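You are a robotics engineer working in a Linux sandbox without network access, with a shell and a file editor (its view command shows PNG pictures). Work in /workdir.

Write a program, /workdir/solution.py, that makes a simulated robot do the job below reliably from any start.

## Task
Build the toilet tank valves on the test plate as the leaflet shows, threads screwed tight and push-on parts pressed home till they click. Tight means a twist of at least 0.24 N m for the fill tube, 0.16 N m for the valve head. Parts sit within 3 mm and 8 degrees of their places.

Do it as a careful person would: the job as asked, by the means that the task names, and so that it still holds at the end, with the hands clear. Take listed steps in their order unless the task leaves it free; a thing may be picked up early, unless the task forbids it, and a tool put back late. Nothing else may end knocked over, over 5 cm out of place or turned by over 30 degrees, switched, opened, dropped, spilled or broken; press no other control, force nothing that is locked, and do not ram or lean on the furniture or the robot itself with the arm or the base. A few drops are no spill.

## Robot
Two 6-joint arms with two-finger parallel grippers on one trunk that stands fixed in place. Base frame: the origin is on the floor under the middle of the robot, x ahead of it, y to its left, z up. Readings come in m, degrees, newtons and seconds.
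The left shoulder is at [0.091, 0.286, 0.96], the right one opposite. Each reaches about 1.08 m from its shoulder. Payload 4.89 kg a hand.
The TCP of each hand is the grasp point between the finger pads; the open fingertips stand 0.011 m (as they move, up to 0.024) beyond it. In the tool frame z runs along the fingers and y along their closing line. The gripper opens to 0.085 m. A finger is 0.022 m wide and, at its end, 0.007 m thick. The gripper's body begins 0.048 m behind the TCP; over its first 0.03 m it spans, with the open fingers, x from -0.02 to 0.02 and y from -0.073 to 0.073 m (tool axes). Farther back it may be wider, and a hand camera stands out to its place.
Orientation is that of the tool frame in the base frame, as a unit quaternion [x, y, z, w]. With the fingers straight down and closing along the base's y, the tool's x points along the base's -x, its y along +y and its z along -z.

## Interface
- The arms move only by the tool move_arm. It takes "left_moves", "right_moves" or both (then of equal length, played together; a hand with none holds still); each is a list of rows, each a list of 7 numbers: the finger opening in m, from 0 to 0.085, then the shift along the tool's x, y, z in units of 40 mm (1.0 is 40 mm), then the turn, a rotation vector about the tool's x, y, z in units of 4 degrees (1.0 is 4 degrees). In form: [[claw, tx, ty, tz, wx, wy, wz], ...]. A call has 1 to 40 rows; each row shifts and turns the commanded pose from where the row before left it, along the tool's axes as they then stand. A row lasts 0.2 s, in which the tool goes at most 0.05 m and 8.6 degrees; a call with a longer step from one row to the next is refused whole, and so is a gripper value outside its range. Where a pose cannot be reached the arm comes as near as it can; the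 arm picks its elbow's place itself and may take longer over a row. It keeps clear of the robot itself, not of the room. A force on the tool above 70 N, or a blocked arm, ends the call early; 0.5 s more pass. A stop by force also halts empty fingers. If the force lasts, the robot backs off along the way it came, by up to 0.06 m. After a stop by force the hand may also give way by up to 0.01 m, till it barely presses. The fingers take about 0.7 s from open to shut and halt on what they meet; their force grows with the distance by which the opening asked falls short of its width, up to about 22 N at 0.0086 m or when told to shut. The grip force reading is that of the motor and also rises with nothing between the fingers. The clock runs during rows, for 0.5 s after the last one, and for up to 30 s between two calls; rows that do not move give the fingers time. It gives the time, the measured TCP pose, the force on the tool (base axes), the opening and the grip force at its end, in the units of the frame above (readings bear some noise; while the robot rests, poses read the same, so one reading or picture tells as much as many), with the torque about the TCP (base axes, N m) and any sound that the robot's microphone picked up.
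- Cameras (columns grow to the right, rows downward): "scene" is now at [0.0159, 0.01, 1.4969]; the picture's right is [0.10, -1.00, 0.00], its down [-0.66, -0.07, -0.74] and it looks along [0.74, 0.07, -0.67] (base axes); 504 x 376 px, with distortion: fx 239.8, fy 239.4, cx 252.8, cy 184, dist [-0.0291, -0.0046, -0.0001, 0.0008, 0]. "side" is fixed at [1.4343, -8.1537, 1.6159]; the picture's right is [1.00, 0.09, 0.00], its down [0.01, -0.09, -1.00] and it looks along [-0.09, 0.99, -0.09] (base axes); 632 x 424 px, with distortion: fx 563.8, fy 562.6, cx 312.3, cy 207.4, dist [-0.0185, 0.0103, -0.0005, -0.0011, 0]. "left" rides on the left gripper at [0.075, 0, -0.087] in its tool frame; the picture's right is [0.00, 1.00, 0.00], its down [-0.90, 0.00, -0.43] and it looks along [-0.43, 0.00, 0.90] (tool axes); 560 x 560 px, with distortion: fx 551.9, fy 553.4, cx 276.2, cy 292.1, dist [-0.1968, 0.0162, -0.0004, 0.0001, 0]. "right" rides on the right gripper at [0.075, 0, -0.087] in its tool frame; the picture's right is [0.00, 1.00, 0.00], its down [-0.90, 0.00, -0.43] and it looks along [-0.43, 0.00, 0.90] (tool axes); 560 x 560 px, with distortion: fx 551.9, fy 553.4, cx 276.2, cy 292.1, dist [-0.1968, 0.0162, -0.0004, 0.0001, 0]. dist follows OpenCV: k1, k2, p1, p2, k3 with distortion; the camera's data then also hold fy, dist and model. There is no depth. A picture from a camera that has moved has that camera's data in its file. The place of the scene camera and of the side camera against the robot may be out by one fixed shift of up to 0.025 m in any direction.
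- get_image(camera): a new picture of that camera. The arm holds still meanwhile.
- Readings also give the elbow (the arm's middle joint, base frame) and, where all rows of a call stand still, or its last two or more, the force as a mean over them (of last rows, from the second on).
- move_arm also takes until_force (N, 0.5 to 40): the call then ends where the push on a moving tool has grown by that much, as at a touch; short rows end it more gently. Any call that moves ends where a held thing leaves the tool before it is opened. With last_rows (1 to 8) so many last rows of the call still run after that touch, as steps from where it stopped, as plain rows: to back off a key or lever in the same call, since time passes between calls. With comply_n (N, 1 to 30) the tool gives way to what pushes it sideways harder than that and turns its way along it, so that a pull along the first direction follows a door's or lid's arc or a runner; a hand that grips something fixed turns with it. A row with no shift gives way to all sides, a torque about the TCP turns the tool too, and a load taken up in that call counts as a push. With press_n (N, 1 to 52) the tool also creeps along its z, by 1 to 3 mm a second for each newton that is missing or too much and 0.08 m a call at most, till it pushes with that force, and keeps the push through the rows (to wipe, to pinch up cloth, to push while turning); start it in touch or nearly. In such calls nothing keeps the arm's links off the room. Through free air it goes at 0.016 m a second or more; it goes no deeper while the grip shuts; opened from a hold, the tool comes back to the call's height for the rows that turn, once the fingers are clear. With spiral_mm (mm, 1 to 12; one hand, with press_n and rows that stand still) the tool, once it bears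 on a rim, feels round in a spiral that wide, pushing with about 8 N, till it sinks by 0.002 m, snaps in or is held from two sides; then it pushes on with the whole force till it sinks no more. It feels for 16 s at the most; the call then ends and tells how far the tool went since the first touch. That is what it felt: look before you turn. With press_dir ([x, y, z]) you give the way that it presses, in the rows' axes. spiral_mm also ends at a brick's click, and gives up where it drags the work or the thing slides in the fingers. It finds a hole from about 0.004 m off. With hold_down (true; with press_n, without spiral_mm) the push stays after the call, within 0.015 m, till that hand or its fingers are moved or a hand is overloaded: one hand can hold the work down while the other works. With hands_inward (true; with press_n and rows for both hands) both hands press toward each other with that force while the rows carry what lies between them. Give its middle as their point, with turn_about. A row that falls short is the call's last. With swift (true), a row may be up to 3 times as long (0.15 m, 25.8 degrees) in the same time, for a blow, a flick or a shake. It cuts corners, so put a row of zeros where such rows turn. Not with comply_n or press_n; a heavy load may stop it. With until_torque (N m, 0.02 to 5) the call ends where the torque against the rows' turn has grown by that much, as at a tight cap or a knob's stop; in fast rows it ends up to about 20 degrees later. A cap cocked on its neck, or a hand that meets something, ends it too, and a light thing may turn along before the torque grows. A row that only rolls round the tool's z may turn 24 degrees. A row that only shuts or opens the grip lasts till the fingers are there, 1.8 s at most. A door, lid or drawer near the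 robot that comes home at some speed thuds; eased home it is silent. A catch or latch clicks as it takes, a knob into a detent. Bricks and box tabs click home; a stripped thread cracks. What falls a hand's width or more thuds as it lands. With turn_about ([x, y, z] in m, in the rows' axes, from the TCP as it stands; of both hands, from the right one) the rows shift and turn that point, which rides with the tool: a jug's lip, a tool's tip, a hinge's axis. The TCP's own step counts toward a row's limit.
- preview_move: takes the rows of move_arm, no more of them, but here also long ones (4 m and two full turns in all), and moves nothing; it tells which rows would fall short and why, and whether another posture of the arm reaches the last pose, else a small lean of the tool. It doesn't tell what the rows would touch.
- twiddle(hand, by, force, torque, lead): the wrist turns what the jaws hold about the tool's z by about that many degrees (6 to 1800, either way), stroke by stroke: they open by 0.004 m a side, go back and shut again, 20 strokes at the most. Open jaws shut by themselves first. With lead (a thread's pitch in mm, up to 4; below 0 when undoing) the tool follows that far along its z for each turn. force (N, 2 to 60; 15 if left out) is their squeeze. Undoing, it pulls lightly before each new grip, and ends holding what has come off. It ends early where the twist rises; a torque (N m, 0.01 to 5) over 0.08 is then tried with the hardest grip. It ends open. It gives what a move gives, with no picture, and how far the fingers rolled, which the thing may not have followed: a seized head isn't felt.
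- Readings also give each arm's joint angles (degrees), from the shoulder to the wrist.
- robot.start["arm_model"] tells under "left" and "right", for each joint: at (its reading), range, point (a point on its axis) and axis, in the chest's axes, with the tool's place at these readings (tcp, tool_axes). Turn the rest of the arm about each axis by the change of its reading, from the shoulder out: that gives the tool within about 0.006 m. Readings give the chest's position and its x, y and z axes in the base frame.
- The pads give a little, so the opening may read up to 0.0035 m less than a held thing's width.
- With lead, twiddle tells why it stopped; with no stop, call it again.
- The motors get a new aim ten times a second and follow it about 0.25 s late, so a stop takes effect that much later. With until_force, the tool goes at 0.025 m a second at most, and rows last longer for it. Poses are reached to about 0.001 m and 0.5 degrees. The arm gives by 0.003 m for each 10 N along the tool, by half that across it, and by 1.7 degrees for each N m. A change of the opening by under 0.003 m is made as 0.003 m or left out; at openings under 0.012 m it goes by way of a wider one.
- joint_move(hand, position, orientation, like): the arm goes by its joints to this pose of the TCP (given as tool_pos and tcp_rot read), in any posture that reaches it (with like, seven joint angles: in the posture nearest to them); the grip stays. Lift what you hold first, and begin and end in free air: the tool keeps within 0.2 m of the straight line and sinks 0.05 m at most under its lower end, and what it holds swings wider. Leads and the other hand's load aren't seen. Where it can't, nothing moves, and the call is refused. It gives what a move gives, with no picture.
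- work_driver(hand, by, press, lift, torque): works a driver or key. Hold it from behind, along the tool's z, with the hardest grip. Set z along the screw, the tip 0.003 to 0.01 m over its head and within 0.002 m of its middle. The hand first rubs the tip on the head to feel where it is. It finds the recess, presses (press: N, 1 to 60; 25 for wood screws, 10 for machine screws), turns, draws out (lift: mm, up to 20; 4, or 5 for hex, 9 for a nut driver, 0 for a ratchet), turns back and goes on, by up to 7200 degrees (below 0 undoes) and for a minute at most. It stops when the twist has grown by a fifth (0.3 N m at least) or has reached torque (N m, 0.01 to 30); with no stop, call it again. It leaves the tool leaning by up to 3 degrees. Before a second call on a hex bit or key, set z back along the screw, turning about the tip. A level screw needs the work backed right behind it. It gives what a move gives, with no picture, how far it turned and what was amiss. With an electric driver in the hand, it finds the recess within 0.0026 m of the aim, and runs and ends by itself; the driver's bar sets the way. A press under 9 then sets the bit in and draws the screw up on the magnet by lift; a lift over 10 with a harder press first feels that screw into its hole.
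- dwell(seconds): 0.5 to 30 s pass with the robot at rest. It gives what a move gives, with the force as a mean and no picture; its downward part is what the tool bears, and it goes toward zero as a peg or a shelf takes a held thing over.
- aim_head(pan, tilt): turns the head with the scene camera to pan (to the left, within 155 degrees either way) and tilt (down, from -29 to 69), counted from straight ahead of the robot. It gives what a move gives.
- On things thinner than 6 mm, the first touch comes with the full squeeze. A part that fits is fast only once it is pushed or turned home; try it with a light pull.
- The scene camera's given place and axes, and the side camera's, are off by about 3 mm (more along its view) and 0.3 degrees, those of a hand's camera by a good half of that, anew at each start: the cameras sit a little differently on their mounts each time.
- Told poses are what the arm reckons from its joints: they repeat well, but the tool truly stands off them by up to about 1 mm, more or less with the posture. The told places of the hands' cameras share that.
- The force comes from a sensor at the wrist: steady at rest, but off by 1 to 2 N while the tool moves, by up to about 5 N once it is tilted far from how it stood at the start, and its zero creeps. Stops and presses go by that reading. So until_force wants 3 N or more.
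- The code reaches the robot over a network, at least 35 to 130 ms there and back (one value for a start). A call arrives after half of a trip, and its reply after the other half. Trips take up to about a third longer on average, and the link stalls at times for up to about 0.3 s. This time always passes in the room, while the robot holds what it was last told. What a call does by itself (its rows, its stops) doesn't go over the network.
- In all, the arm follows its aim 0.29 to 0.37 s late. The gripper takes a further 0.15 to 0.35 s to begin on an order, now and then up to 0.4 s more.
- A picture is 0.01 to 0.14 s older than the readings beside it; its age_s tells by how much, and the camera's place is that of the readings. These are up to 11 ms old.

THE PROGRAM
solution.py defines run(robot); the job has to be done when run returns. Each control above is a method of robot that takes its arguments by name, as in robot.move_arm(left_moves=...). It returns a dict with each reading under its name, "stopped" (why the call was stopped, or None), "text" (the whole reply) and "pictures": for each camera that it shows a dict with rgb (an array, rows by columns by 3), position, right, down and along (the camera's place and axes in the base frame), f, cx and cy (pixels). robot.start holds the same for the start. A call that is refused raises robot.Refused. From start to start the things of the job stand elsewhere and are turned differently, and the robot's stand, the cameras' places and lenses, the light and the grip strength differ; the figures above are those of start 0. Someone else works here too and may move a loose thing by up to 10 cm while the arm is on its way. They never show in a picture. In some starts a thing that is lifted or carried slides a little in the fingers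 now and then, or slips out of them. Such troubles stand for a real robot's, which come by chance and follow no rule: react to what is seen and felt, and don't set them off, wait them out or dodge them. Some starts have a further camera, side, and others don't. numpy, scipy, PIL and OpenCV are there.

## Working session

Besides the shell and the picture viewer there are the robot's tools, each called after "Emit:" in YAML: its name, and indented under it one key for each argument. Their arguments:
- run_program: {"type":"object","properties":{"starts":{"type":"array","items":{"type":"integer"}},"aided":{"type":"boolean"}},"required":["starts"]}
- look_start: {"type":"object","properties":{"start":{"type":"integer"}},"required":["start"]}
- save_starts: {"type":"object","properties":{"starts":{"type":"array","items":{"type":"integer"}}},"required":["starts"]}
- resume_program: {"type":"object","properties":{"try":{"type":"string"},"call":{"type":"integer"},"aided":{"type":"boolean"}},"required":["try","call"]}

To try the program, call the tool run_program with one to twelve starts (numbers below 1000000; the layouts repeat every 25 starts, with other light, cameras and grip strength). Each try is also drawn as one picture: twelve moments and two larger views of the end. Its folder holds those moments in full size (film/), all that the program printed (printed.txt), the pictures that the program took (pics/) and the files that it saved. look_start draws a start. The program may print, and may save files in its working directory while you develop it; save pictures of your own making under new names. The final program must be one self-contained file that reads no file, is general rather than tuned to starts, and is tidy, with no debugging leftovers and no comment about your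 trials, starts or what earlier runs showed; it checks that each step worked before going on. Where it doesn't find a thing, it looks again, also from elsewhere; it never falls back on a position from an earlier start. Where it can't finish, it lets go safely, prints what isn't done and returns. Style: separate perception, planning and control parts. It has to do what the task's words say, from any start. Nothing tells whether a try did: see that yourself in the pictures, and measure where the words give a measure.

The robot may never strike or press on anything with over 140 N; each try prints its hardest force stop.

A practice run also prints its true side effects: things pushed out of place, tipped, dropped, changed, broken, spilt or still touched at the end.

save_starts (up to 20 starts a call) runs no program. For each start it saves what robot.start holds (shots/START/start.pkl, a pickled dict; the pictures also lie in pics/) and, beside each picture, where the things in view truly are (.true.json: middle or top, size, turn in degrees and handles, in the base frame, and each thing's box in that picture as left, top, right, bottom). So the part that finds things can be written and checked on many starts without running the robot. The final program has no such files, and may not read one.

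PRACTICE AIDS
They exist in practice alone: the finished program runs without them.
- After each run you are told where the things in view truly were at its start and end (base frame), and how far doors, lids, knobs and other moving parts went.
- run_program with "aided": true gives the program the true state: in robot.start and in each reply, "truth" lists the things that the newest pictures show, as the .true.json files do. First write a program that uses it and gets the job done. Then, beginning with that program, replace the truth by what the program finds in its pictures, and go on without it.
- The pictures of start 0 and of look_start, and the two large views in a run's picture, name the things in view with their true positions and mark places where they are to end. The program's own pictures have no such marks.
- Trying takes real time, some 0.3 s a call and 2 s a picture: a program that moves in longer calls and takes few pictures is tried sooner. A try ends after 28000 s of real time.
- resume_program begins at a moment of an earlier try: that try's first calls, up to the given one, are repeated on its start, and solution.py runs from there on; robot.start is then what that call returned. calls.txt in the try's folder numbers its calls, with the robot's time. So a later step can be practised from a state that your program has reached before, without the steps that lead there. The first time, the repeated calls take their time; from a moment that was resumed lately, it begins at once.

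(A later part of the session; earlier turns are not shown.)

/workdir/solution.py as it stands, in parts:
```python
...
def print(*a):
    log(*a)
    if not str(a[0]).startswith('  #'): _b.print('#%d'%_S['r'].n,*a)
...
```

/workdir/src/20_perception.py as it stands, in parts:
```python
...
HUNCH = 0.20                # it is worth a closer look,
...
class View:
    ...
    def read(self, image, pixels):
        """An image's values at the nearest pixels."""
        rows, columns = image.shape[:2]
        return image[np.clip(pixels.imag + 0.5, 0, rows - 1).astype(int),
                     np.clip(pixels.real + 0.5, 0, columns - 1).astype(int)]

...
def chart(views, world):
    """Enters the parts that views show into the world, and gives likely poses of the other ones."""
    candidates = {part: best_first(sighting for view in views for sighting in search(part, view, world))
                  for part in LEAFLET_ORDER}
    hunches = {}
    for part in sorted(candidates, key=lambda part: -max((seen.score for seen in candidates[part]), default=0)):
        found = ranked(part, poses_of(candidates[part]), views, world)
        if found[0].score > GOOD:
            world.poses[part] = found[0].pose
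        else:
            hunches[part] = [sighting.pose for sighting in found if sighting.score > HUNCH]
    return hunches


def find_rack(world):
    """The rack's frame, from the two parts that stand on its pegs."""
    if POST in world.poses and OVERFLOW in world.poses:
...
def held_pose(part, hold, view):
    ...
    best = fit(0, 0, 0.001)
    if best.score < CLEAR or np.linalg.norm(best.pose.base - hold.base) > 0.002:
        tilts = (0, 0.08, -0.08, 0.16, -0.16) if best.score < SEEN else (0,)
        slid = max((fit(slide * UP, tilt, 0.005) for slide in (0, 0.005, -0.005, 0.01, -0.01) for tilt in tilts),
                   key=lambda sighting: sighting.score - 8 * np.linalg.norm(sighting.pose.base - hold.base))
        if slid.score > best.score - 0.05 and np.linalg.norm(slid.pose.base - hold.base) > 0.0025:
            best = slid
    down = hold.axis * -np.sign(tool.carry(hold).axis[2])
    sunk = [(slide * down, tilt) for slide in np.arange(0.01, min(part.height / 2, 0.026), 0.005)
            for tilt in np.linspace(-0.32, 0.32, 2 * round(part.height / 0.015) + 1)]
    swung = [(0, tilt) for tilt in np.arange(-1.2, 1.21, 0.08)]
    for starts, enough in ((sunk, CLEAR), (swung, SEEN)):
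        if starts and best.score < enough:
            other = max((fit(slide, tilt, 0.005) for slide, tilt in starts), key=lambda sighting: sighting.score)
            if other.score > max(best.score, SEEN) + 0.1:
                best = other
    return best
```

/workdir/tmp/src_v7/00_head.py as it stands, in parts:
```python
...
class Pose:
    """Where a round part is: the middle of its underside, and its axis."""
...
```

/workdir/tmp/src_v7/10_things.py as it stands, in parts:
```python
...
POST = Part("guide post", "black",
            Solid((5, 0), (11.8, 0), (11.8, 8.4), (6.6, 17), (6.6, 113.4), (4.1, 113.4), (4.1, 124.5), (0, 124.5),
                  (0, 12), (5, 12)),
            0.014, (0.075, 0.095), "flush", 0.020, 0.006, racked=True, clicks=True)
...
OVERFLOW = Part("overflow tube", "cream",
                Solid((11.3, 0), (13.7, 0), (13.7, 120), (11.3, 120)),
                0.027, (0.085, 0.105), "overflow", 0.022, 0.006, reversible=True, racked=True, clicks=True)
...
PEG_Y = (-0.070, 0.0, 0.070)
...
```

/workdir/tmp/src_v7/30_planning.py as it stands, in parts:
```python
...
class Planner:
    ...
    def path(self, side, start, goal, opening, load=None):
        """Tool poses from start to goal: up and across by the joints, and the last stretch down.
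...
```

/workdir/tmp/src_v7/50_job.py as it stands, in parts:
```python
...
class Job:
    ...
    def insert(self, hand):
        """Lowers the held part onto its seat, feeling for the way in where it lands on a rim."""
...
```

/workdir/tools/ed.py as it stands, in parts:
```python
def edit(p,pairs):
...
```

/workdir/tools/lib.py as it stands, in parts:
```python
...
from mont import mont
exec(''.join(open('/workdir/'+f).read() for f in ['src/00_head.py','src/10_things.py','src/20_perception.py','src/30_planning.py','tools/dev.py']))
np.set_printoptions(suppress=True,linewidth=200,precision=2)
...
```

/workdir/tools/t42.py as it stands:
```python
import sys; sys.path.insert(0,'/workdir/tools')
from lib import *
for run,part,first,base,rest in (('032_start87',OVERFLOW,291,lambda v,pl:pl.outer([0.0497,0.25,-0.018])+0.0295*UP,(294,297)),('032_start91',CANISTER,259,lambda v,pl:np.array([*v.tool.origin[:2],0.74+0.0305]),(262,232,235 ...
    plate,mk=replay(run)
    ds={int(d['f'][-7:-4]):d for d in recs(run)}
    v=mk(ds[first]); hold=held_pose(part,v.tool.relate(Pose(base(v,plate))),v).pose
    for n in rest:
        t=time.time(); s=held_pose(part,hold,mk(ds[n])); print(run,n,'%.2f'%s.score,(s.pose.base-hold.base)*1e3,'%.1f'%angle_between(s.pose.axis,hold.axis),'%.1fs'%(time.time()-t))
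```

```bash
cd /workdir && python - <<'EOF'
import sys; sys.path.insert(0,'/workdir/tools')
from ed import edit
edit('src/20_perception.py',[
('''            hunches[part] = [sighting.pose for sighting in found if sighting.score > HUNCH]
    return hunches
''','''            hunches[part] = [sighting.pose for sighting in found if sighting.score > HUNCH]
    for part, partner in ((POST, OVERFLOW), (OVERFLOW, POST)):
        if part in hunches and partner in world.poses:      # the two stand on neighbouring pegs
            hunches[part][:0] = [Pose(world.poses[partner].base + y * world.plate.axes[:, 1]) for y in PEG_Y[::2]]
    return hunches
''')])
EOF
grep -v "^  #" runs/033_start183/log.txt | cut -c1-170 | sed -n 120,200p; cat tools/ends.py; python tools/ends.py 330 033_start94 033_start95 033_start96 033_start97 033_start98 033_start99 033_start180 033_start181 033_start182 033_start183 033_start184 033_start185
```

```text
 seated 0.66 [-0.1 -0.2  0.2] 
== find guide post #322
 locate 0.84 1 (array([ 49.9, 320. , -18. ]), array([  0.,   0., 100.])) 
 found 1 views score 0.85 [ 49.9 320.  -18. ] [  0.   0. 100.] 
 take left tilt 0 h 95 x 0 d 12 open 30 spot None cost 0.2
 held 0.85 moved [ 0.6 -0.2 27.7] 0.2 
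 held 0.82 moved [-0.7 -0.   0.1] 0.3 
 inserted [ 0.5 -0.1  2.8]
 seated 0.80 [ 0.2  0.1 -0.5] 
== find flush canister #343
 locate 0.83 1 (array([124.4, -10.7, -26. ]), array([  0.,   0., 100.])) 
 found 1 views score 0.83 [124.4 -10.7 -26. ] [  0.   0. 100.] 
 take right tilt 20 h 70 x 0 d 12 open 71 spot None cost 0.4
 held 0.80 moved [ 0.1 -0.   0. ] 0.0 
 held 0.78 moved [-0.2  0.  -0. ] 0.1 
SPIRAL flush canister [ 0.5  0.2 11.3]
 inserted [1.8 0.9 0.6]
 seated 0.74 [-0.6  0.1  1.1] 
== find stop knob #365
 locate 1.00 1 (array([ -26.5, -217.2,  -26. ]), array([  0.,   0., 100.])) 
 found 1 views score 1.00 [ -26.5 -217.2  -26. ] [  0.   0. 100.] 
 take right tilt 0 h 2 x 0 d 0 open 44 spot None cost 0.0
 held 1.00 moved [-0.1  0.   0. ] 0.0 
stop knob: it left the fingers
== find stop knob #378
 seated 0.00 [0. 0. 0.] 
 locate 0.58 1 (array([ 169.1, -230.9,  -11.9]), array([-97.9, -20.6,   0.4])) 
 locate 0.49 2 (array([ 168.9, -230.4,  -12.3]), array([-91.4, -40.6,   0.8])) 
 locate 0.68 3 (array([ 168.8, -237. ,  -12.8]), array([-79. ,  61.3,   0.9])) 
 found 3 views score 0.67 [ 168.8 -237.   -12.8] [-79.   61.3   0.9] 
 take right tilt -58 h 6 x -6 d 0 open 44 spot None cost 2.2
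 held 0.92 moved [-0.4 -0.  -0.3] 0.0 
 held 0.80 moved [-0.1 -0.  -0. ] 0.0 
SPIRAL stop knob [ 0.6 -0.2 10.6]
 inserted [ 0.4 -1.2  2. ]
 seated 0.84 [ 0.1 -0.2 -0.6] 
== find overflow tube #407
 locate 0.85 1 (array([ 50.1, 250.1, -18. ]), array([ -0.,  -0., 100.])) 
 locate 0.86 2 (array([ 50.2, 250.2, -18. ]), array([  0.,   0., 100.])) 
 found 2 views score 0.86 [ 50.2 250.2 -18. ] [  0.   0. 100.] 
 take left tilt 10 h 105 x 0 d 12 open 43 spot None cost 0.3
 held 0.81 moved [-0.2 -0.2 -0.2] 0.1 
 held 0.70 moved [0.1 0.1 0.1] 0.1 
 inserted [0.7 0.  1.6]
 seated 0.74 [-0.1 -0.2 -0.4] 
END 1282s
import sys,glob,cv2,numpy as np
# last hand picture of each given run
ims=[]
for r in sys.argv[2:]:
    f=sorted(glob.glob('/workdir/runs/%s/v*.png'%r))[-1]; n=int(sys.argv[1])
    ims.append(cv2.putText(cv2.resize(cv2.imread(f)[::-1,::-1].copy(),(n,n),interpolation=cv2.INTER_AREA),r,(5,20),0,0.6,(0,0,255),2))
while len(ims)%4: ims.append(ims[0]*0)
cv2.imwrite('/workdir/tmp/m.png',np.vstack([np.hstack(ims[i:i+4]) for i in range(0,len(ims),4)]))
```

```bash
cd /workdir && cat src/30_planning.py
```

```text
# ======================================================================================
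# Planning
# ======================================================================================

ROW_SHIFT, ROW_TURN = 0.036, 7.5
SLACKS = (0.016, 0.010, 0.006)      # how much wider than a part the fingers open, from roomy to cramped places
TIGHT_GAP = 0.0035                  # least room around the hand at a roomy place
TRAVEL_GAP = 0.022                  # room to keep while it travels
CRUISE = 0.135                      # with the TCP this high over the bench, the fingers clear all loose parts


def tool_axes(heading, tilt):
    """Fingers down, closing across the heading, tilted towards it; the camera trails behind."""
    heading, tilt = np.broadcast_arrays(np.asarray(heading, float), np.radians(tilt))
    z = level(heading) * np.sin(tilt)[..., None] - UP * np.cos(tilt)[..., None]
    y = level(heading + 90)
    return np.stack([np.cross(y, z), y, z], -1)


class Kinematics:
    """One arm in closed form, elbow up. The left arm is worked out as a mirrored right one."""
    LEAST_BEND = 11.0
    WRIST_RANGE = 171.0

    def __init__(self, start, side):
        model = start["arm_model"][side]
        joints, axes = np.array(model["point"]), np.array(model["axis"])
        self.mirror = np.diag([1.0, -1.0 if side == "left" else 1.0, 1.0])
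        self.base = self.mirror @ (joints[0] + start["chest position"])

        def apart(a, b, axis):
            return float(np.linalg.norm(np.cross(b - a, axis)))

        self.upper = apart(joints[1], joints[3], axes[1])
        self.fore = apart(joints[3], joints[4], axes[1])
        self.offset = abs((joints[5] - joints[0]) @ axes[1])
        self.wrist = abs((joints[6] - joints[5]) @ axes[5])
        self.hand = abs((model["tcp"] - joints[5]) @ axes[6])
        self.span = np.sqrt(self.upper ** 2 + self.fore ** 2
                            + 2 * self.upper * self.fore * np.cos(np.radians(self.LEAST_BEND)))

    @property
    def shoulder(self):
        return self.mirror @ self.base

    def _wrist(self, origin, axes):
        axes = self.mirror @ axes @ self.mirror
        centre = origin @ self.mirror - self.base - self.hand * axes[..., 2]
        distance = np.maximum(np.hypot(centre[..., 0], centre[..., 1]), self.offset)
        swing = heading_of(centre) - np.degrees(np.arcsin(self.offset / distance))
        link = unit(np.cross(axes[..., 2], level(swing + 90)))
        root = centre - self.wrist * link
        return axes, swing, link, (root * level(swing)).sum(-1), root[..., 2]

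    def joints(self, origin, axes):
        """Swing, shoulder, elbow, wrist pitch, wrist yaw and roll for tool poses, and which are usable."""
        axes, swing, link, out, up = self._wrist(origin, axes)
        cosine = (out ** 2 + up ** 2 - self.upper ** 2 - self.fore ** 2) / (2 * self.upper * self.fore)
        elbow = np.arccos(np.clip(cosine, -1, 1))
        shoulder = np.arctan2(out, up) - np.arctan2(self.fore * np.sin(elbow),
                                                    self.upper + self.fore * np.cos(elbow))
        pitch = np.arctan2(-link[..., 2], (link * level(swing)).sum(-1))
        yaw = np.arccos(np.clip(-(axes[..., 2] * level(swing + 90)).sum(-1), -1, 1))
        roll = np.arctan2((axes[..., 1] * link).sum(-1), -(axes[..., 0] * link).sum(-1))
        q = np.concatenate([swing[..., None], np.degrees(np.stack([shoulder, elbow, pitch, yaw, roll], -1))], -1)
        usable = ((q[..., 2] > self.LEAST_BEND - 0.5) & (q[..., 2] < 140) & (abs(q[..., 3]) < 88)
                  & (abs(q[..., 4] - 90) < 62) & (abs(q[..., 5]) < self.WRIST_RANGE))
        return q, usable

    def _chain(self, q):
        out, across = level(q[..., 0]), level(q[..., 0] + 90)
        shoulder, elbow, pitch = (np.radians(q[..., i, None]) for i in (1, 2, 3))
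        bend = self.base + self.upper * (out * np.sin(shoulder) + UP * np.cos(shoulder))
        end = bend + self.fore * (out * np.sin(shoulder + elbow) + UP * np.cos(shoulder + elbow))
        return bend, end, across, out * np.cos(pitch) - UP * np.sin(pitch)

    def tool(self, q):
        """The tool's origins and axes for joint angles."""
        _, end, across, link = self._chain(q)
        yaw, roll = np.radians(q[..., 4, None]), np.radians(q[..., 5, None])
        z = np.cross(across, link) * np.sin(yaw) - across * np.cos(yaw)
        x = np.cross(link, z) * np.sin(roll) - link * np.cos(roll)
        origin = end + self.offset * across + self.wrist * link + self.hand * z
        return origin @ self.mirror, self.mirror @ np.stack([x, np.cross(z, x), z], -1) @ self.mirror

    def spheres(self, q):
        """Centres and radii of spheres that cover the forearm and the wrist."""
        bend, end, across, link = self._chain(q)
        centres = [bend + (end - bend) * share for share in np.linspace(0, 1, 9)]
        centres += [end + across * by for by in (-0.02, 0.045, 0.09)]
        centres += [end + across * self.offset + link * by for by in (-0.02, 0.02, 0.06)]
        return np.stack(centres, -2) @ self.mirror, np.array([0.064] + [0.046] * (len(centres) - 1))

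    def within_reach(self, tool):
        """The tool pose, drawn in towards the shoulder as far as it has to be."""
        for _ in range(3):
            _, swing, _, out, up = self._wrist(tool.origin, tool.axes)
            excess = out - np.sqrt(max((self.span - 0.001) ** 2 - up ** 2, 0.01))
            if excess <= 0:
                break
            tool = tool.shifted(-excess * level(swing) @ self.mirror)
        return tool


def hand_spheres(opening):
    """Rows of x, y, z, radius (tool frame) for the finger ends, and for the rest of the hand."""
    inner, end = opening / 2, fingertip(opening)
    knee = -0.072 - 0.014 * (opening / WIDEST) ** 2
    fingers, body = [], [(0.080, 0, -0.0955, 0.021), (0.055, 0, -0.110, 0.009)]
    for y in (-1, 1):
        fingers += [(x, y * (inner + 0.0035), end - 0.004, 0.004) for x in (-0.0075, 0, 0.0075)]
        for x in (-1, 1):
            fingers += [(x * 0.005, y * (inner + 0.0068), end - back, 0.0068) for back in (0.012, 0.023, 0.034)]
            body += [(x * 0.005, y * (inner + out), end - 0.046, 0.0095) for out in (0.010, 0.023)]
            body += [(x * 0.011, y * (inner + 0.021) / 2, (end - 0.121) / 2, 0.007),
                     (x * 0.010, y * 0.010, -0.058, 0.011), (-0.043, y * 0.008, -0.0985 + x * 0.009, 0.015)]
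        body += [(0, y * ((1 - share) * (inner + 0.025) + share * 0.063),
                  (1 - share) * (end - 0.048) + share * knee, 0.009) for share in (0.33, 0.67, 1)]
        body.append((0, y * 0.022, -0.080, 0.021))
    body += [(*(0.028 * level(heading)[:2]), -0.107, 0.011) for heading in np.arange(0.0, 360, 40)]
    body += [(0, 0, -back, 0.041) for back in (0.135, 0.16, 0.185, 0.21, 0.24, 0.27)]
    return np.array(fingers), np.array(body)


def part_spheres(part, pose):
    """Rows of x, y, z, radius that outline a part."""
    return np.pad(part.surface(pose), ((0, 0), (0, 1)), constant_values=0.002)


def prism(centre, top, radius=0.0, half=(0.0, 0.0), along=(1.0, 0.0)):
    """An obstacle that stands on the floor: a rectangle, widened by a radius, up to a height."""
    return (centre[0], centre[1], along[0], along[1], half[0], half[1], radius, top)


def solid_prisms(solid, pose):
    if abs(pose.axis[2]) > 0.9:
        return [prism(pose.at(high), max(pose.at(low)[2], pose.at(high)[2]), radius)
                for radius, low, high in solid.sections]
    return [prism(pose.at((low + high) / 2), max(pose.at(low)[2], pose.at(high)[2]) + radius,
                  half=((high - low) / 2, radius), along=unit(pose.axis[:2])) for radius, low, high in solid.sections]


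def obstacles(world):
    """All that a hand may hit, as lists of prisms by name."""
    def box(frame, at, half):
        centre = frame.outer(at)
        return prism(centre, centre[2], half=half, along=frame.axes[:2, 0])

    found = {"bench": [box(world.plate, [np.mean(BENCH_X), 0, -PLATE_HEIGHT], (np.ptp(BENCH_X) / 2, 1.5))],
             "plate": [box(world.plate, [0, 0, 0], PLATE_HALF),
                       box(world.plate, [0, 0, 0.005 - PLATE_HEIGHT], FLANGE_HALF)]}
    for name, solid in STATION_SOLID.items():
        found[name] = solid_prisms(solid, world.station(name))
    if world.calibrated:
        found["wall"] = [box(world.plate, [0, WALL_Y + 0.5, 1.0], (2.0, 0.5))]
    if world.rack is not None:
        found["rack"] = [box(world.rack, [0, 0, RACK_HEIGHT], RACK_HALF)]
        for y in PEG_Y:
            found["rack"] += solid_prisms(PEG, Pose(world.rack.outer([0, y, RACK_HEIGHT])))
    if world.leaflet is not None:
        slope = LEAFLET_SIZE[1] * np.array([np.sin(np.radians(LEAFLET_LEAN)), 0, np.cos(np.radians(LEAFLET_LEAN))])
        found["leaflet"] = [box(world.leaflet, [share * slope[0] + 0.1, 0, (share + 0.2) * slope[2]],
                                (0.1, LEAFLET_SIZE[0] / 2)) for share in np.arange(0, 0.9, 0.2)]
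    if not world.surveyed:
        found["unknown"] = [box(world.plate, [np.mean(BENCH_X), 0, 0.13], (np.ptp(BENCH_X) / 2, 1.5)),
                            box(world.plate, [0.4, 0, 0.25], (0.25, 1.5))]
    for part, pose in world.poses.items():
        found[part.name] = solid_prisms(part.solid, pose)
    return found


def prism_table(named, without=()):
    return np.array([row for name, rows in named.items() if name not in without for row in rows])


def gaps(centres, radii, table):
    """The least distance between each set of spheres (last but one axis) and the prisms."""
    least = np.full(centres.shape[:-1], np.inf)
    for x, y, cos, sin, half_x, half_y, radius, top in table:
        dx, dy = centres[..., 0] - x, centres[..., 1] - y
        beside = np.hypot(np.maximum(abs(dx * cos + dy * sin) - half_x, 0),
                          np.maximum(abs(dy * cos - dx * sin) - half_y, 0)) - radius
        least = np.minimum(least, np.hypot(np.maximum(beside, 0), np.maximum(centres[..., 2] - top, 0)))
    return (least - radii).min(-1)


def cheapest_way(costs, steps, first, last):
    """The cheapest row of neighbouring cells between two, in a grid of costs per length with these steps."""
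    cells, costs = np.argwhere(np.isfinite(costs)), costs[np.isfinite(costs)]
    tree = KDTree(cells)
    a, b = tree.query_pairs(1.8, output_type="ndarray").T
    links = (costs[a] + costs[b]) * np.linalg.norm((cells[a] - cells[b]) * steps, axis=1)
    way, end = ([tree.query(cell)[1]] for cell in (first, last))
    onward = csgraph.dijkstra(csr_matrix((links, (a, b)), (len(cells),) * 2), False, end, True)[1][0]
    while onward[way[-1]] >= 0:
        way.append(onward[way[-1]])
    return [tuple(cell) for cell in cells[way]]


@dataclass(frozen=True)
class Grasp:
    """The point of a part's axis at this height lies at x across the pads, depth from their end."""
    tilt: float
    height: float
    across: float
    depth: float
    cost: float

    def hold(self, part):
        """The part's pose in the tool's frame."""
        axis = UP @ tool_axes(0, self.tilt)
        return Pose(np.array([self.across, 0, fingertip(part.width) - self.depth]) - self.height * axis, axis)


def grasps(part, way, fitting=True):
    """Ways to take a part by its sides as it rests; for `fitting`, the fingers stay clear of its seat."""
    tall = part.band[0] > 0.02
    if way == "inverted":
        return [Grasp(grasp.tilt + 180, part.height - grasp.height, grasp.across, grasp.depth, 0.0)
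                for grasp in grasps(part, "upright", False)]
    if tall and way == "upright":
        return [Grasp(tilt, height, 0.0, 0.012, abs(tilt) / 60 + 0.1 * (height != part.band[1]))
                for tilt in (0, 5, -5, *range(10, 61, 10), *range(-10, -61, -10), 45, -45) for height in part.band]
    if tall:
        heights = part.band if fitting or not part.slender else np.arange(0.035, part.height - 0.012, 0.015)
        pads = ((0.0, 0.006, 0.0), (0.0, 0.003, 1.0), (0.005, 0.002, 1.2), (-0.005, 0.002, 1.2))
        return [Grasp(tilt, height, across, depth, cost + (abs(tilt) / 60 + 0.1 * (height != part.band[1]) if fitting
                                                           else 10 * abs(height - part.height / 2)))
                for tilt in range(-110, 111, 10) for height in heights for across, depth, cost in pads]
    found = [Grasp(tilt, np.mean(part.band), 0.0, 0.006, 0.0) for tilt in (-90, 90) if way == "lying" and not fitting]
    for tilt in (0, 4, -4, 8, -8, 13, -13, 20, -20, 27, -27, -35, -42, -50, -58):
        across = 0.006 * np.clip(tilt / 20, -1, 1)
        height = part.sunk * fitting + 0.0015 + (PAD_HALF - abs(across)) * np.sin(np.radians(abs(tilt)))
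        if part.band[1] - height > 0.0034:
            found.append(Grasp(tilt, height, across, 0.0, abs(tilt) / 30))
    return found


def open_width(part, slack=SLACKS[0]):
    return min(part.width + slack, WIDEST)


def tool_for(hold, pose, near):
    """The tool pose that puts a held part at a pose, with its axes as close to `near` as can be."""
    axes = turn_between(near @ hold.axis, pose.axis) @ near
    return Frame(pose.base - axes @ hold.base, axes)


@dataclass
class Transfer:
    """One carry: which hand takes the part how, with what opening and axes, and to which spot (None: its place)."""
    side: str
    grasp: Grasp
    opening: float
    axes: np.ndarray
    spot: Pose
    cost: float


class Planner:
    """Chooses grasps, viewpoints and paths that the arms reach and that touch nothing."""
    HEADINGS = np.arange(0.0, 360, 6)
    SWING_ASIDE = {"left": 27, "right": 50}     # for an arm at rest; the left one has a wall beside it

    def __init__(self, start):
        self.arms = {side: Kinematics(start, side) for side in SIDES}
        self.world = None
        between = np.mean([start[side + "_tool_pos"] for side in SIDES], 0)
        self.ahead = 0.82 * level(heading_of(between)) + (between[2] - 0.3) * UP

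    def search_targets(self):
        """Where to look for the plate: below and beyond the hands as they began, then farther and farther off."""
        return [self.ahead[2] * UP + reach * level(heading_of(self.ahead) + aside) for reach, aside in (
            (0.82, 0), (0.82, -15), (0.82, 15), (0.65, 0), (1.0, 0), (0.75, -32), (0.75, 28), (0.6, -20), (0.6, 20))]

    def survey_targets(self):
        """Points of the bench whose pictures together cover it."""
        return [self.world.plate.outer([x, y, -PLATE_HEIGHT]) for y in (0.40, 0.04, -0.32) for x in (-0.09, 0.15)]

    def room(self, side, origins, axes, opening, beside=(), load=None):
        """Joint angles of tool poses and the room around the arm; negative where it can't go.

        The finger ends may come close to the obstacles named in `beside`.
        """
        arm = self.arms[side]
        q, usable = arm.joints(origins, axes)
        room = np.where(usable, 1.0, -1.0)
        if usable.any():
            named = dict(obstacles(self.world) if self.world else {}, arm=[self._resting_arm(SIDES[side == "left"])])
< truncated lines 290-308 >
... hold, the least cost of having the part at a pose and `rise` above, and the tool's axes."""
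        arm = self.arms[side]
        spin = turn_between(UP, pose.axis) @ rotation(np.radians(self.HEADINGS)[:, None] * UP)
        axes = np.array([spin @ turn_between(tool_axes(0, 0) @ hold.axis, UP) @ tool_axes(0, 0) for hold in holds])
        origins = pose.base - np.einsum("ghij,gj->ghi", axes, np.array([hold.base for hold in holds]))
        opening = open_width(part, slack)
        q_high, usable = arm.joints(origins + rise * UP, axes)
        corners = np.array([(x, y * (opening / 2 + 0.007), fingertip(part.width))
                            for x in (-PAD_HALF, PAD_HALF) for y in (-1, 1)])
        usable &= origins[..., 2] + (axes[..., 2, :] @ corners.T).min(-1) > self.world.bench_z + 0.0005
        usable &= abs(axes[..., 2, 1]) < 0.5
        q, room = np.zeros_like(q_high), np.zeros(usable.shape)
        q[usable], room[usable] = self.room(side, origins[usable], axes[usable], opening, ("bench", *beside))
        cost = (3 * np.clip(1 - room / 0.016, 0, 1) ** 2 + 0.8 * np.clip(1 - q_high[..., 2] / 28, 0, 1)
                + 0.15 * abs(q[..., 5]) / 180 + np.clip((abs(q[..., 5]) - 155) / 30, 0, 1) + 6 * abs(axes[..., 2, 1]))
        cost[room < TIGHT_GAP * slack / SLACKS[0]] = np.inf
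        return cost.min(1), axes[np.arange(len(holds)), cost.argmin(1)]

    def takes(self, part, pose, holds, slack=SLACKS[0]):
        """For each hand, the handlings of a part at a pose."""
        beside = self.supports(part) if self.world.on_seat(part, pose) else (part.name,)
        return {side: self.handlings(side, part, pose, holds, 0.025, beside, slack) for side in SIDES}

    def fits(self, part, holds, slack=SLACKS[0]):
        """For each hand, the handlings of a part at its place."""
        return {side: self.handlings(side, part, self.world.place_of(part), holds, part.entry - part.home + 0.008,
                                     self.supports(part), slack) for side in SIDES}

    def transfer(self, part, aside=False):
        """The next carry of a part: to its place if one grasp does that well, else or `aside` to a free spot."""
        choices = []
        for slack in SLACKS:
            choices.append(self._transfer(part, slack, aside))
            choices[-1].cost += 60 * (SLACKS[0] - slack)
            if choices[-1].cost < 4:
                break
        best = min(choices, key=lambda transfer: transfer.cost)
        return best if np.isfinite(best.cost) else None

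    def hindrances(self, part):
        """The loose parts that stand close to a part, the nearest first."""
        world = self.world
        spheres = part_spheres(part, world.poses[part])
        apart = {other: gaps(spheres[:, :3], 0.0, solid_prisms(other.solid, pose))
                 for other, pose in world.poses.items() if other not in (part, *world.fitted)}
        return sorted((other for other in apart if apart[other] < 0.05), key=apart.get)

    def _transfer(self, part, slack, aside):
        def holds(options):
            return [grasp.hold(part) for grasp in options]

        def cheapest(options, takes, puts, spot):
            costs = {side: takes[side][0] + puts[side][0] + [grasp.cost for grasp in options] for side in SIDES}
            side = min(SIDES, key=lambda side: costs[side].min())
            i = int(costs[side].argmin())
            return Transfer(side, options[i], open_width(part, slack), takes[side][1][i], spot, costs[side][i])

        @lru_cache(maxsize=None)
        def fitting(way):
            options = grasps(part, way)
            return options, self.fits(part, holds(options))

        def direct(start, slack=SLACKS[0]):
            options, fits = fitting(start.way)
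            return cheapest(options, self.takes(part, start, holds(options), slack), fits, None)

        pose = self.world.poses[part]
        best = direct(pose, slack)
        if aside:
            best.cost = np.inf
        if best.cost < 2.5:
            return best
        loose = grasps(part, pose.way, fitting=False)
        takes = self.takes(part, pose, holds(loose), slack)
        ways = ["upright"] if pose.way == "upright" else ["lying"] if part.slender else ["upright", "lying"]
        for spot in chain.from_iterable(self.free_spots(part, way, part.middle(pose)) for way in ways):
            handy = np.flatnonzero(np.isfinite(np.minimum(takes["left"][0], takes["right"][0])))
            if not len(handy):
                break
            options = [loose[i] for i in handy]
            relay = cheapest(options, {side: [rows[handy] for rows in takes[side]] for side in SIDES},
                             self.takes(part, spot, holds(options)), spot)
            relay.cost = 0.5 * relay.cost + 1.2 + 2 * part.apart(pose, spot)
            if relay.cost < best.cost:
                relay.cost += direct(spot).cost
                best = min(best, relay, key=lambda transfer: transfer.cost)
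        return best

    def placing(self, side, part, hold, spot=None):
        """The tool's axes and the opening to let go with, for putting a held part at a spot or else at its place."""
        for slack in SLACKS:
            cost, axes = (self.takes(part, spot, [hold], slack) if spot else self.fits(part, [hold], slack))[side]
            if np.isfinite(cost[0]):
                return axes[0], open_width(part, slack)
        raise OutOfReach("the hand has no room to put it there")

    def spare_spot(self, side, part, hold, near):
        """A free spot where a part can be put down as it is held."""
        for way in ("lying", "upright") if part.slender else ("upright", "lying", "inverted"):
            for spot in self.free_spots(part, way, near):
                if np.isfinite(self.takes(part, spot, [hold])[side][0][0]):
                    return spot
        raise OutOfReach("there is no room to put it down")

    def free_spots(self, part, way, near):
        """Roomy places on the bench, in easy reach and not far from a point, where a part can rest in a way."""
        world = self.world
        x, y = np.meshgrid(np.arange(BENCH_X[0] + 0.07, 0.0, 0.02), np.arange(-0.40, 0.50, 0.02))
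        spots = world.plate.outer(np.stack([x.ravel(), y.ravel(), np.full(x.size, -PLATE_HEIGHT)], -1))
        far = np.sort([np.linalg.norm((spots - arm.shoulder)[:, :2], axis=1) for arm in self.arms.values()], 0)
        awkward = (np.maximum(far[0] - 0.8, 0) + 0.3 * np.maximum(far[1] - 0.85, 0)
                   + 0.2 * np.linalg.norm((spots - near)[:, :2], axis=1))
        table = prism_table(obstacles(world), ("bench", part.name))
        height, found = part.solid.clearance(part.solid.tilt(way)), []
        for axis in tilted(part.solid.tilt(way), 45):
            points = spots[:, None] + np.linspace(-0.5, 0.5, 5)[:, None] * part.height * axis * (1, 1, 0)
            room = np.minimum(gaps(points, part.radius, table), world.plate.inner(points)[..., 0].min(1) - BENCH_X[0])
            score = np.where(room > 0.02, np.minimum(room, 0.06) - 0.3 * awkward, -np.inf)
            for _ in range(3 if way == "lying" else 8):
                best = spots[score.argmax()]
                if np.isfinite(score.max()):
                    found.append(Pose(best + height * UP - part.height / 2 * axis, axis))
                score[np.linalg.norm(spots - best, axis=1) < (0.2 if way == "lying" else 0.07)] = -np.inf
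        return found

    def _climb(self, side, tool, height):
        steps = int(np.ceil(max(height - tool.origin[2], 0) / 0.02))
        return [tool] + [self.arms[side].within_reach(tool.shifted(UP * (height - tool.origin[2]) * i / steps))
                         for i in range(1, steps + 1)]

    def _swing(self, side, start, goal):
        arm = self.arms[side]
        first, last = (arm.joints(tool.origin, tool.axes)[0] for tool in (start, goal))
        count = 2
        while True:
            origins, axes = arm.tool(np.linspace(first, last, count))
            turns = Rotation.from_matrix(axes[:-1].swapaxes(1, 2) @ axes[1:]).magnitude()
            excess = max(np.linalg.norm(np.diff(origins, axis=0), axis=1).max() / ROW_SHIFT,
                         np.degrees(turns.max()) / ROW_TURN)
            if excess <= 1:
                return [start] + [Frame(*pose) for pose in zip(origins[1:-1], axes[1:-1])] + [goal]
            count = max(count + 1, int(count * excess * 0.8))

    def _lowest(self, side, tools, floors, opening, load):
        """A stretch of a path, moved aside and down so that a load stays low; its ends stay over their floors."""
        steps, lane = np.array([ROW_SHIFT, 0.025, 0.018]), 6
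        aside = unit(np.cross(UP, tools[-1].origin - tools[0].origin))
        shifts = np.arange(-lane, lane + 1)[:, None, None] * steps[1] * aside - np.arange(16)[:, None] * steps[2] * UP
        origins = np.array([tool.origin for tool in tools])[:, None, None] + shifts
        axes = np.broadcast_to(np.array([tool.axes for tool in tools])[:, None, None], (*origins.shape, 3))
        heights = origins[..., 2] + (axes[..., 2, :] @ load[:, :3].T).min(-1) - self.world.bench_z
        free = (heights > TRAVEL_GAP) & (self.world.plate.inner(origins)[..., 0] > BENCH_X[0] + 0.06)
        room = np.zeros(free.shape)
        room[free] = self.room(side, origins[free], axes[free], opening, load=load)[1]
        free = room >= TRAVEL_GAP
        free[:, lane, 0] = True
        risks = np.where(free, 0.005 + heights ** 2 + 0.04 * np.clip(1 - room / (2 * TRAVEL_GAP), 0, 1), np.inf)
        ends = [(i, lane, np.cumprod((free[i, lane] & (origins[i, lane, :, 2] >= floor))[1:]).sum())
                for i, floor in zip((0, len(tools) - 1), floors)]
        return [Frame(origins[cell], axes[cell]) for cell in cheapest_way(risks, steps, *ends)]

    def path(self, side, start, goal, opening, load=None):
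        """Tool poses from start to goal: up and across by the joints, and the last stretch down.

        A load is carried as low as there is room; an empty hand stays over all loose parts.
        """
        def room(tools):
            origins, axes = np.array([tool.origin for tool in tools]), np.array([tool.axes for tool in tools])
            return self.room(side, origins, axes, opening, load=load)[1]

        ends = room([start, goal])
        cruise = -np.inf if self.world is None else self.world.bench_z + CRUISE
        low = max(min(start.origin[2], goal.origin[2]), cruise if load is None else -np.inf)
        best, best_shortfall = None, np.inf
        for height in (low, *np.arange(low + 0.04, 1.30, 0.04)):
            up, down = self._climb(side, start, height), self._climb(side, goal, height)
            across = self._swing(side, up[-1], down[-1])
            shortfall = max(TRAVEL_GAP - room(across[1:] if ends[0] < -0.5 else across).min(),
                            *(5 * (min(TIGHT_GAP, end - 0.001) - room(leg).min())
                              for leg, end in zip((up, down), ends)))
            if shortfall < best_shortfall:
                best, best_shortfall = (up, across, down), shortfall
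            if shortfall <= 0:
                break
        if best_shortfall > TRAVEL_GAP - TIGHT_GAP:
            raise OutOfReach("no free way for the %s hand" % side)
        up, across, down = best
        if load is not None:
            across = self._lowest(side, across, (start.origin[2], goal.origin[2]), opening, load)
        ascent = [tool for tool in up if tool.origin[2] < across[0].origin[2]]
        descent = [tool for tool in down[::-1] if tool.origin[2] < across[-1].origin[2]]
        high = sum(tool.origin[2] > max(cruise, goal.origin[2] + 0.05) for tool in descent)
        return (ascent + across)[1:] + descent[:high], descent[high:]

    def viewpoints(self, side, target, distance, pitch=25.0, ignore=()):
        """Costs, tool poses and lines of sight for looking at a point from about that far and that obliquely."""
        headings, pitches, distances = (grid.ravel() for grid in np.meshgrid(
            np.arange(0.0, 360, 12), np.arange(5.0, 56, 10), distance * np.array([0.85, 1.0, 1.2, 1.45])))
        sights = tool_axes(headings, pitches)[..., 2]
        axes = tool_axes(headings, pitches - CAMERA_PITCH + 4)
        origins = target - distances[:, None] * sights - axes @ CAMERA_AT
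        q, room = self.room(side, origins, axes, WIDEST)
        cost = (abs(pitches - pitch) / 25 + 3 * abs(np.log(distances / distance)) + abs(q[:, 5]) / 150
                + 0.5 * np.clip(1 - q[:, 2] / 35, 0, 1))
        if self.world is not None:
            rays = target - sights[:, None] * np.linspace(0.04, 0.25, 15)[:, None]
            clear = gaps(rays, 0.0, prism_table(obstacles(self.world), ("bench", "unknown", *ignore)))
            cost += 3 * np.clip(1 - clear / 0.03, 0, 1)
        cost[room < TRAVEL_GAP] = np.inf
        return cost, origins, axes, sights

    def viewpoint(self, target, distance, pitch=25.0, sides=SIDES, busy=None, unlike=(), ignore=()):
        """The hand and tool pose for a look; the `busy` hand is preferred, and sights `unlike` some."""
        choices = []
        for side in sides:
            cost, origins, axes, sights = self.viewpoints(side, target, distance, pitch, ignore)
            cost += 0.8 * (side != busy) + np.linalg.norm(target - self.arms[side].shoulder)
            for sight in unlike:
                cost += 4 * np.clip(1 - np.linalg.norm(sights - sight, axis=1) / 0.6, 0, 1)
            i = int(cost.argmin())
            choices.append((cost[i], side, Frame(origins[i], axes[i])))
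        cost, side, tool = min(choices, key=lambda choice: choice[0])
        if not np.isfinite(cost):
            raise OutOfReach("no hand can look there")
        return side, tool

    def resting(self, side):
        """Where a hand waits, high and out of the other's way."""
        arm = self.arms[side]
        swing = heading_of(arm.mirror @ (self.ahead - arm.shoulder)) - self.SWING_ASIDE[side]
        return Frame(*arm.tool(np.array([swing, -14.0, 102.0, 0.0, 90.0, 0.0])))

    def _resting_arm(self, side):
        shoulder, tool = self.arms[side].shoulder, self.resting(side).origin
        along = (tool - shoulder)[:2]
        return prism((shoulder + tool) / 2, 1.6, 0.09, (np.linalg.norm(along) / 2, 0.0), unit(along))

    def from_above(self, tips, opening):
        """The hand and the most upright tool pose that bring the fingertips to a point."""
        for lean in np.arange(0.0, 12.1, 0.5):
            for side in sorted(SIDES, key=lambda side: np.linalg.norm(tips - self.arms[side].shoulder)):
                arm = self.arms[side]
                axes = tool_axes(heading_of(tips - arm.shoulder), lean)
                tool = Frame(tips - axes[:, 2] * fingertip(opening), axes)
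                if arm.joints(tool.origin + 0.003 * UP, axes)[1]:
                    return side, tool
        raise OutOfReach("no hand reaches it from above")
```

View /workdir/tmp/m.png

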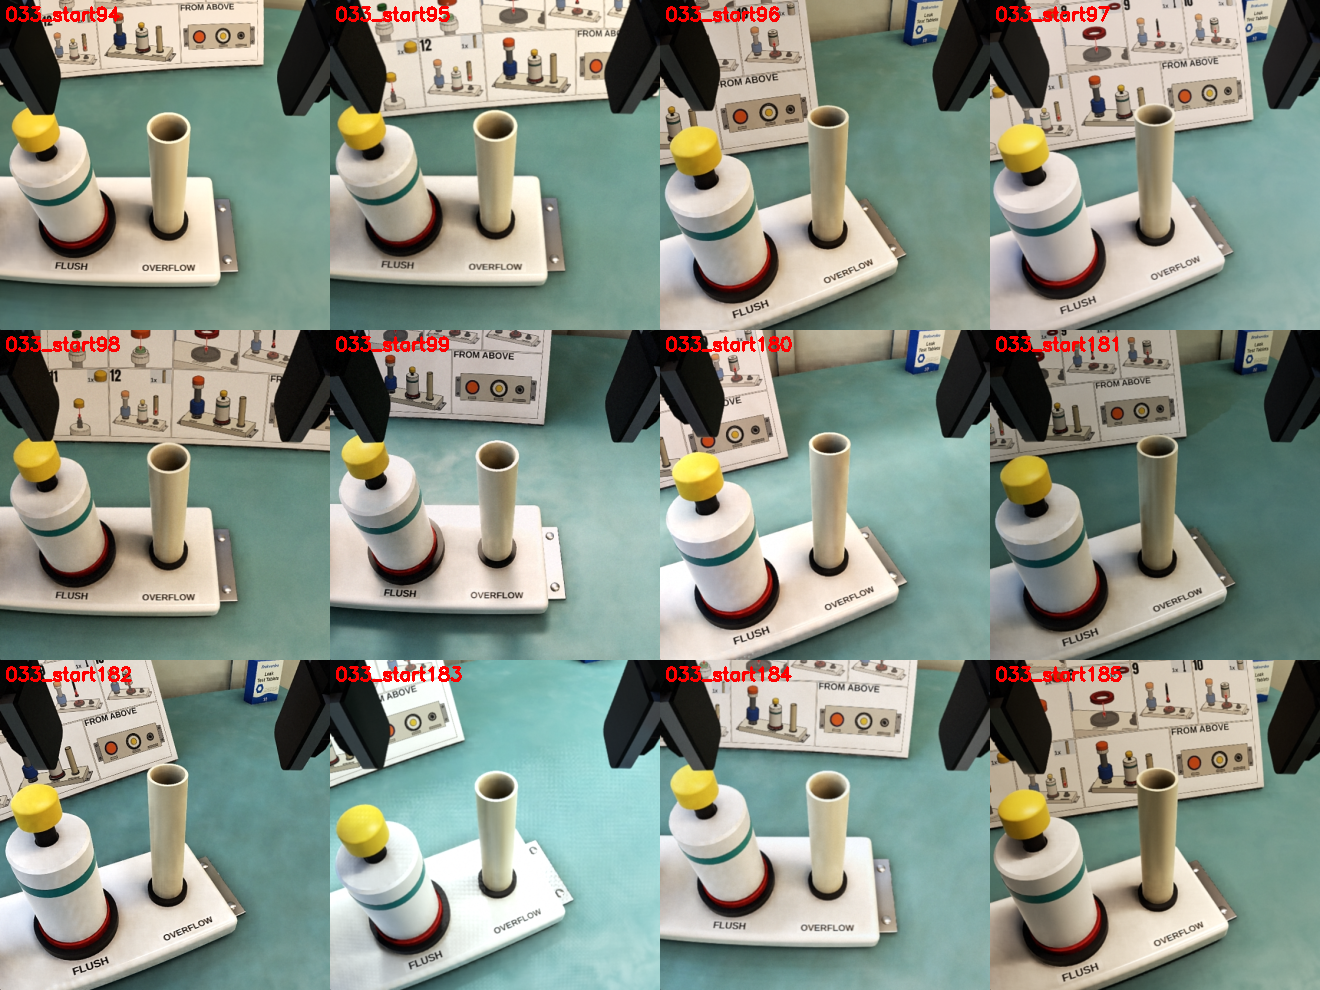

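```bash
cd /workdir && grep -h twiddle -c runs/033_*/log.txt | head -1; grep -h "'torque'" runs/033_*/log.txt | cut -c1-330 | awk 'NR<=6'; grep -h "'torque'" runs/033_*/log.txt | grep -c "rose to the torque"; for r in runs/033_*; do echo $r $(grep -c "heard: snap" $r/log.txt) $(grep -c "rose to the torque" $r/log.txt) $(grep -o "heard: [a-z ]*" $r/log.txt | sort | uniq -c | tr '\n' ' '); done
```

```text
0
  #81 277s l 0 {'by': 720, 'force': 20, 'torque': 0.36, 'lead': 2} [0.871, 0.0233, 0.8983] F [0.6, -0.4, -0.2] Tz 0.01 w 0.0396 0.1  ['fingers rolled: 720.0', 'strokes: 6']
  #82 316s l 0 {'by': 720, 'force': 20, 'torque': 0.36, 'lead': 2} [0.8695, 0.0243, 0.8968] F [0.4, 0.1, 0.1] Tz 0.02 w 0.0396 0.0 the twist at the wrist rose to the torque asked for ['fingers rolled: 365.0', 'strokes: 5']
  #125 458s l 0 {'by': 720, 'force': 20, 'torque': 0.25, 'lead': 2} [0.8696, 0.0247, 0.9248] F [1.2, -0.9, 0.2] Tz 0.02 w 0.0653 0.1  ['fingers rolled: 720.0', 'strokes: 6']
  #126 499s l 0 {'by': 720, 'force': 20, 'torque': 0.25, 'lead': 2} [0.8691, 0.0246, 0.9229] F [0.3, 0.1, 0.3] Tz 0.01 w 0.0657 0.1 the twist at the wrist rose to the torque asked for ['fingers rolled: 345.0', 'strokes: 5']
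  #77 267s l 0 {'by': 720, 'force': 20, 'torque': 0.36, 'lead': 2} [0.8192, 0.0251, 0.8985] F [-0.7, 0.4, -0.2] Tz 0.0 w 0.0391 0.1  ['fingers rolled: 720.0', 'strokes: 6']
  #78 307s l 0 {'by': 720, 'force': 20, 'torque': 0.36, 'lead': 2} [0.8198, 0.0247, 0.8967] F [-0.5, 0.0, -0.3] Tz 0.01 w 0.0396 0.0 the twist at the wrist rose to the torque asked for ['fingers rolled: 372.0', 'strokes: 5']
24
runs/033_start180 4 2 4 heard: snap
runs/033_start181 4 2 4 heard: snap
runs/033_start182 4 2 4 heard: snap
runs/033_start183 4 2 4 heard: snap
runs/033_start184 4 2 4 heard: snap
runs/033_start185 4 2 4 heard: snap
runs/033_start94 4 2 4 heard: snap
runs/033_start95 4 2 4 heard: snap
runs/033_start96 4 2 4 heard: snap
runs/033_start97 4 2 4 heard: snap
runs/033_start98 4 2 4 heard: snap
runs/033_start99 4 2 4 heard: snap
```

```bash
cd /workdir && sed -i 's/min(part.height \/ 2, 0.026), 0.005)/min(part.height \/ 2, 0.031), 0.005)/' src/20_perception.py && python tools/t42.py && tools/build.sh final && awk 'length>120' solution.py; python - <<'EOF'
import ast,re,collections
src=open('/workdir/solution.py').read()
tree=ast.parse(src)
defs=[]
for n in ast.walk(tree):
    if isinstance(n,(ast.FunctionDef,ast.ClassDef)): defs.append(n.name)
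    if isinstance(n,(ast.Import,ast.ImportFrom)): defs+= [a.asname or a.name for a in n.names]
for n in tree.body:
    if isinstance(n,ast.Assign):
        for t in n.targets: defs+=[x.id for x in ast.walk(t) if isinstance(x,ast.Name)]
for n in ast.walk(tree):
    if isinstance(n,ast.Attribute) and isinstance(n.ctx,ast.Store): defs.append(n.attr)
    if isinstance(n,ast.AnnAssign): defs.append(n.target.id)
words=collections.Counter(re.findall(r'\w+',src))
print('used once:',sorted({d for d in defs if words[d]<2}))
# unused locals / args
for f in ast.walk(tree):
    if isinstance(f,ast.FunctionDef):
        st={x.id for x in ast.walk(f) if isinstance(x,ast.Name) and isinstance(x.ctx,ast.Store)}|{a.arg for a in f.args.args}
        ld={x.id for x in ast.walk(f) if isinstance(x,ast.Name) and isinstance(x.ctx,ast.Load)}
        u=st-ld-{'_','self'}
        if u: print(f.name,u)
print(re.findall(r'.*(?:open\(|truth|pickle|debug|TODO|trial|start \d|run \d|print\().*',src))
print(len(re.findall(r'\n\n\n\n',src)))
EOF
tail -c 200 src/40_control.py | cat -A | tail -4; grep -n -B4 "^# =====" solution.py | grep -v "^--" | cut -c1-60
```

```text
032_start87 294 0.83 [28.94  0.19 13.32] 13.1 2.7s
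032_start87 297 0.86 [29.8   0.19 13.3 ] 13.4 2.6s
032_start91 262 0.72 [0.07 0.16 0.27] 0.1 0.1s
032_start91 232 0.85 [ 0.05  0.03 21.56] 0.1 2.2s
032_start91 235 0.71 [ 0.18 -0.01 21.11] 0.1 2.8s
032_start91 238 0.81 [ 3.7  -0.13 19.99] 2.8 2.5s
032_start91 244 0.81 [ 3.84 -0.09 20.51] 2.8 3.1s
2067 solution.py
used once: []
['                print("%s: %s" % (part.name, trouble))', '        print("Stopped: %s." % trouble)', '        print("Not fitted: %s." % ", ".join(part.name for part in LEAFLET_ORDER if part not in done))']
1
  picture = picture or self.robot.get_image(camera=self.side)["pictures"][self.side]$
        return View(dict(picture, position=picture["position"] + self.offset), self.tool, self.width, self.mount)$
$
119-def fixture(origin, heading):
120-    return Frame(np.array(origin, float), rotation(np.ra
121-
122-
123:# ======================================================
124-# The things
125:# ======================================================
314-        x, y, z = pose.base - self.station(part.station,
315-        return angle_between(pose.axis, UP) < 5 and np.h
316-
317-
318:# ======================================================
319-# Perception
320:# ======================================================
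996-                best = other
997-    return best
998-
999-
1000:# =====================================================
1001-# Planning
1002:# =====================================================
1552-                    return side, tool
1553-        raise OutOfReach("no hand reaches it from above
1554-
1555-
1556:# =====================================================
1557-# Control
1558:# =====================================================
1667-        return View(dict(picture, position=picture["pos
1668-
1669-
1670-
1671:# =====================================================
1672-# The job
1673:# =====================================================
```

```bash
cd /workdir && python - <<'EOF'
s=open('src/40_control.py').read().rstrip('\n')+'\n'
open('src/40_control.py','w').write(s)
EOF
tools/build.sh final && python - <<'EOF'
import re
print(len(re.findall(r'\n\n\n\n',open('/workdir/solution.py').read())))
EOF
sed -n 1664,1672p solution.py | cut -c1-60; rm -rf tmp/src_v8; cp -r src tmp/src_v8; cp solution.py tmp/final_v8.py; df -h /workdir | tail -1
```

```text
2066 solution.py
0

    def view(self, picture=None):
        picture = picture or self.robot.get_image(camera=sel
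        return View(dict(picture, position=picture["position


# ==========================================================
# The job
# ==========================================================
/dev/vda        252G   12G   71G  14% /
```

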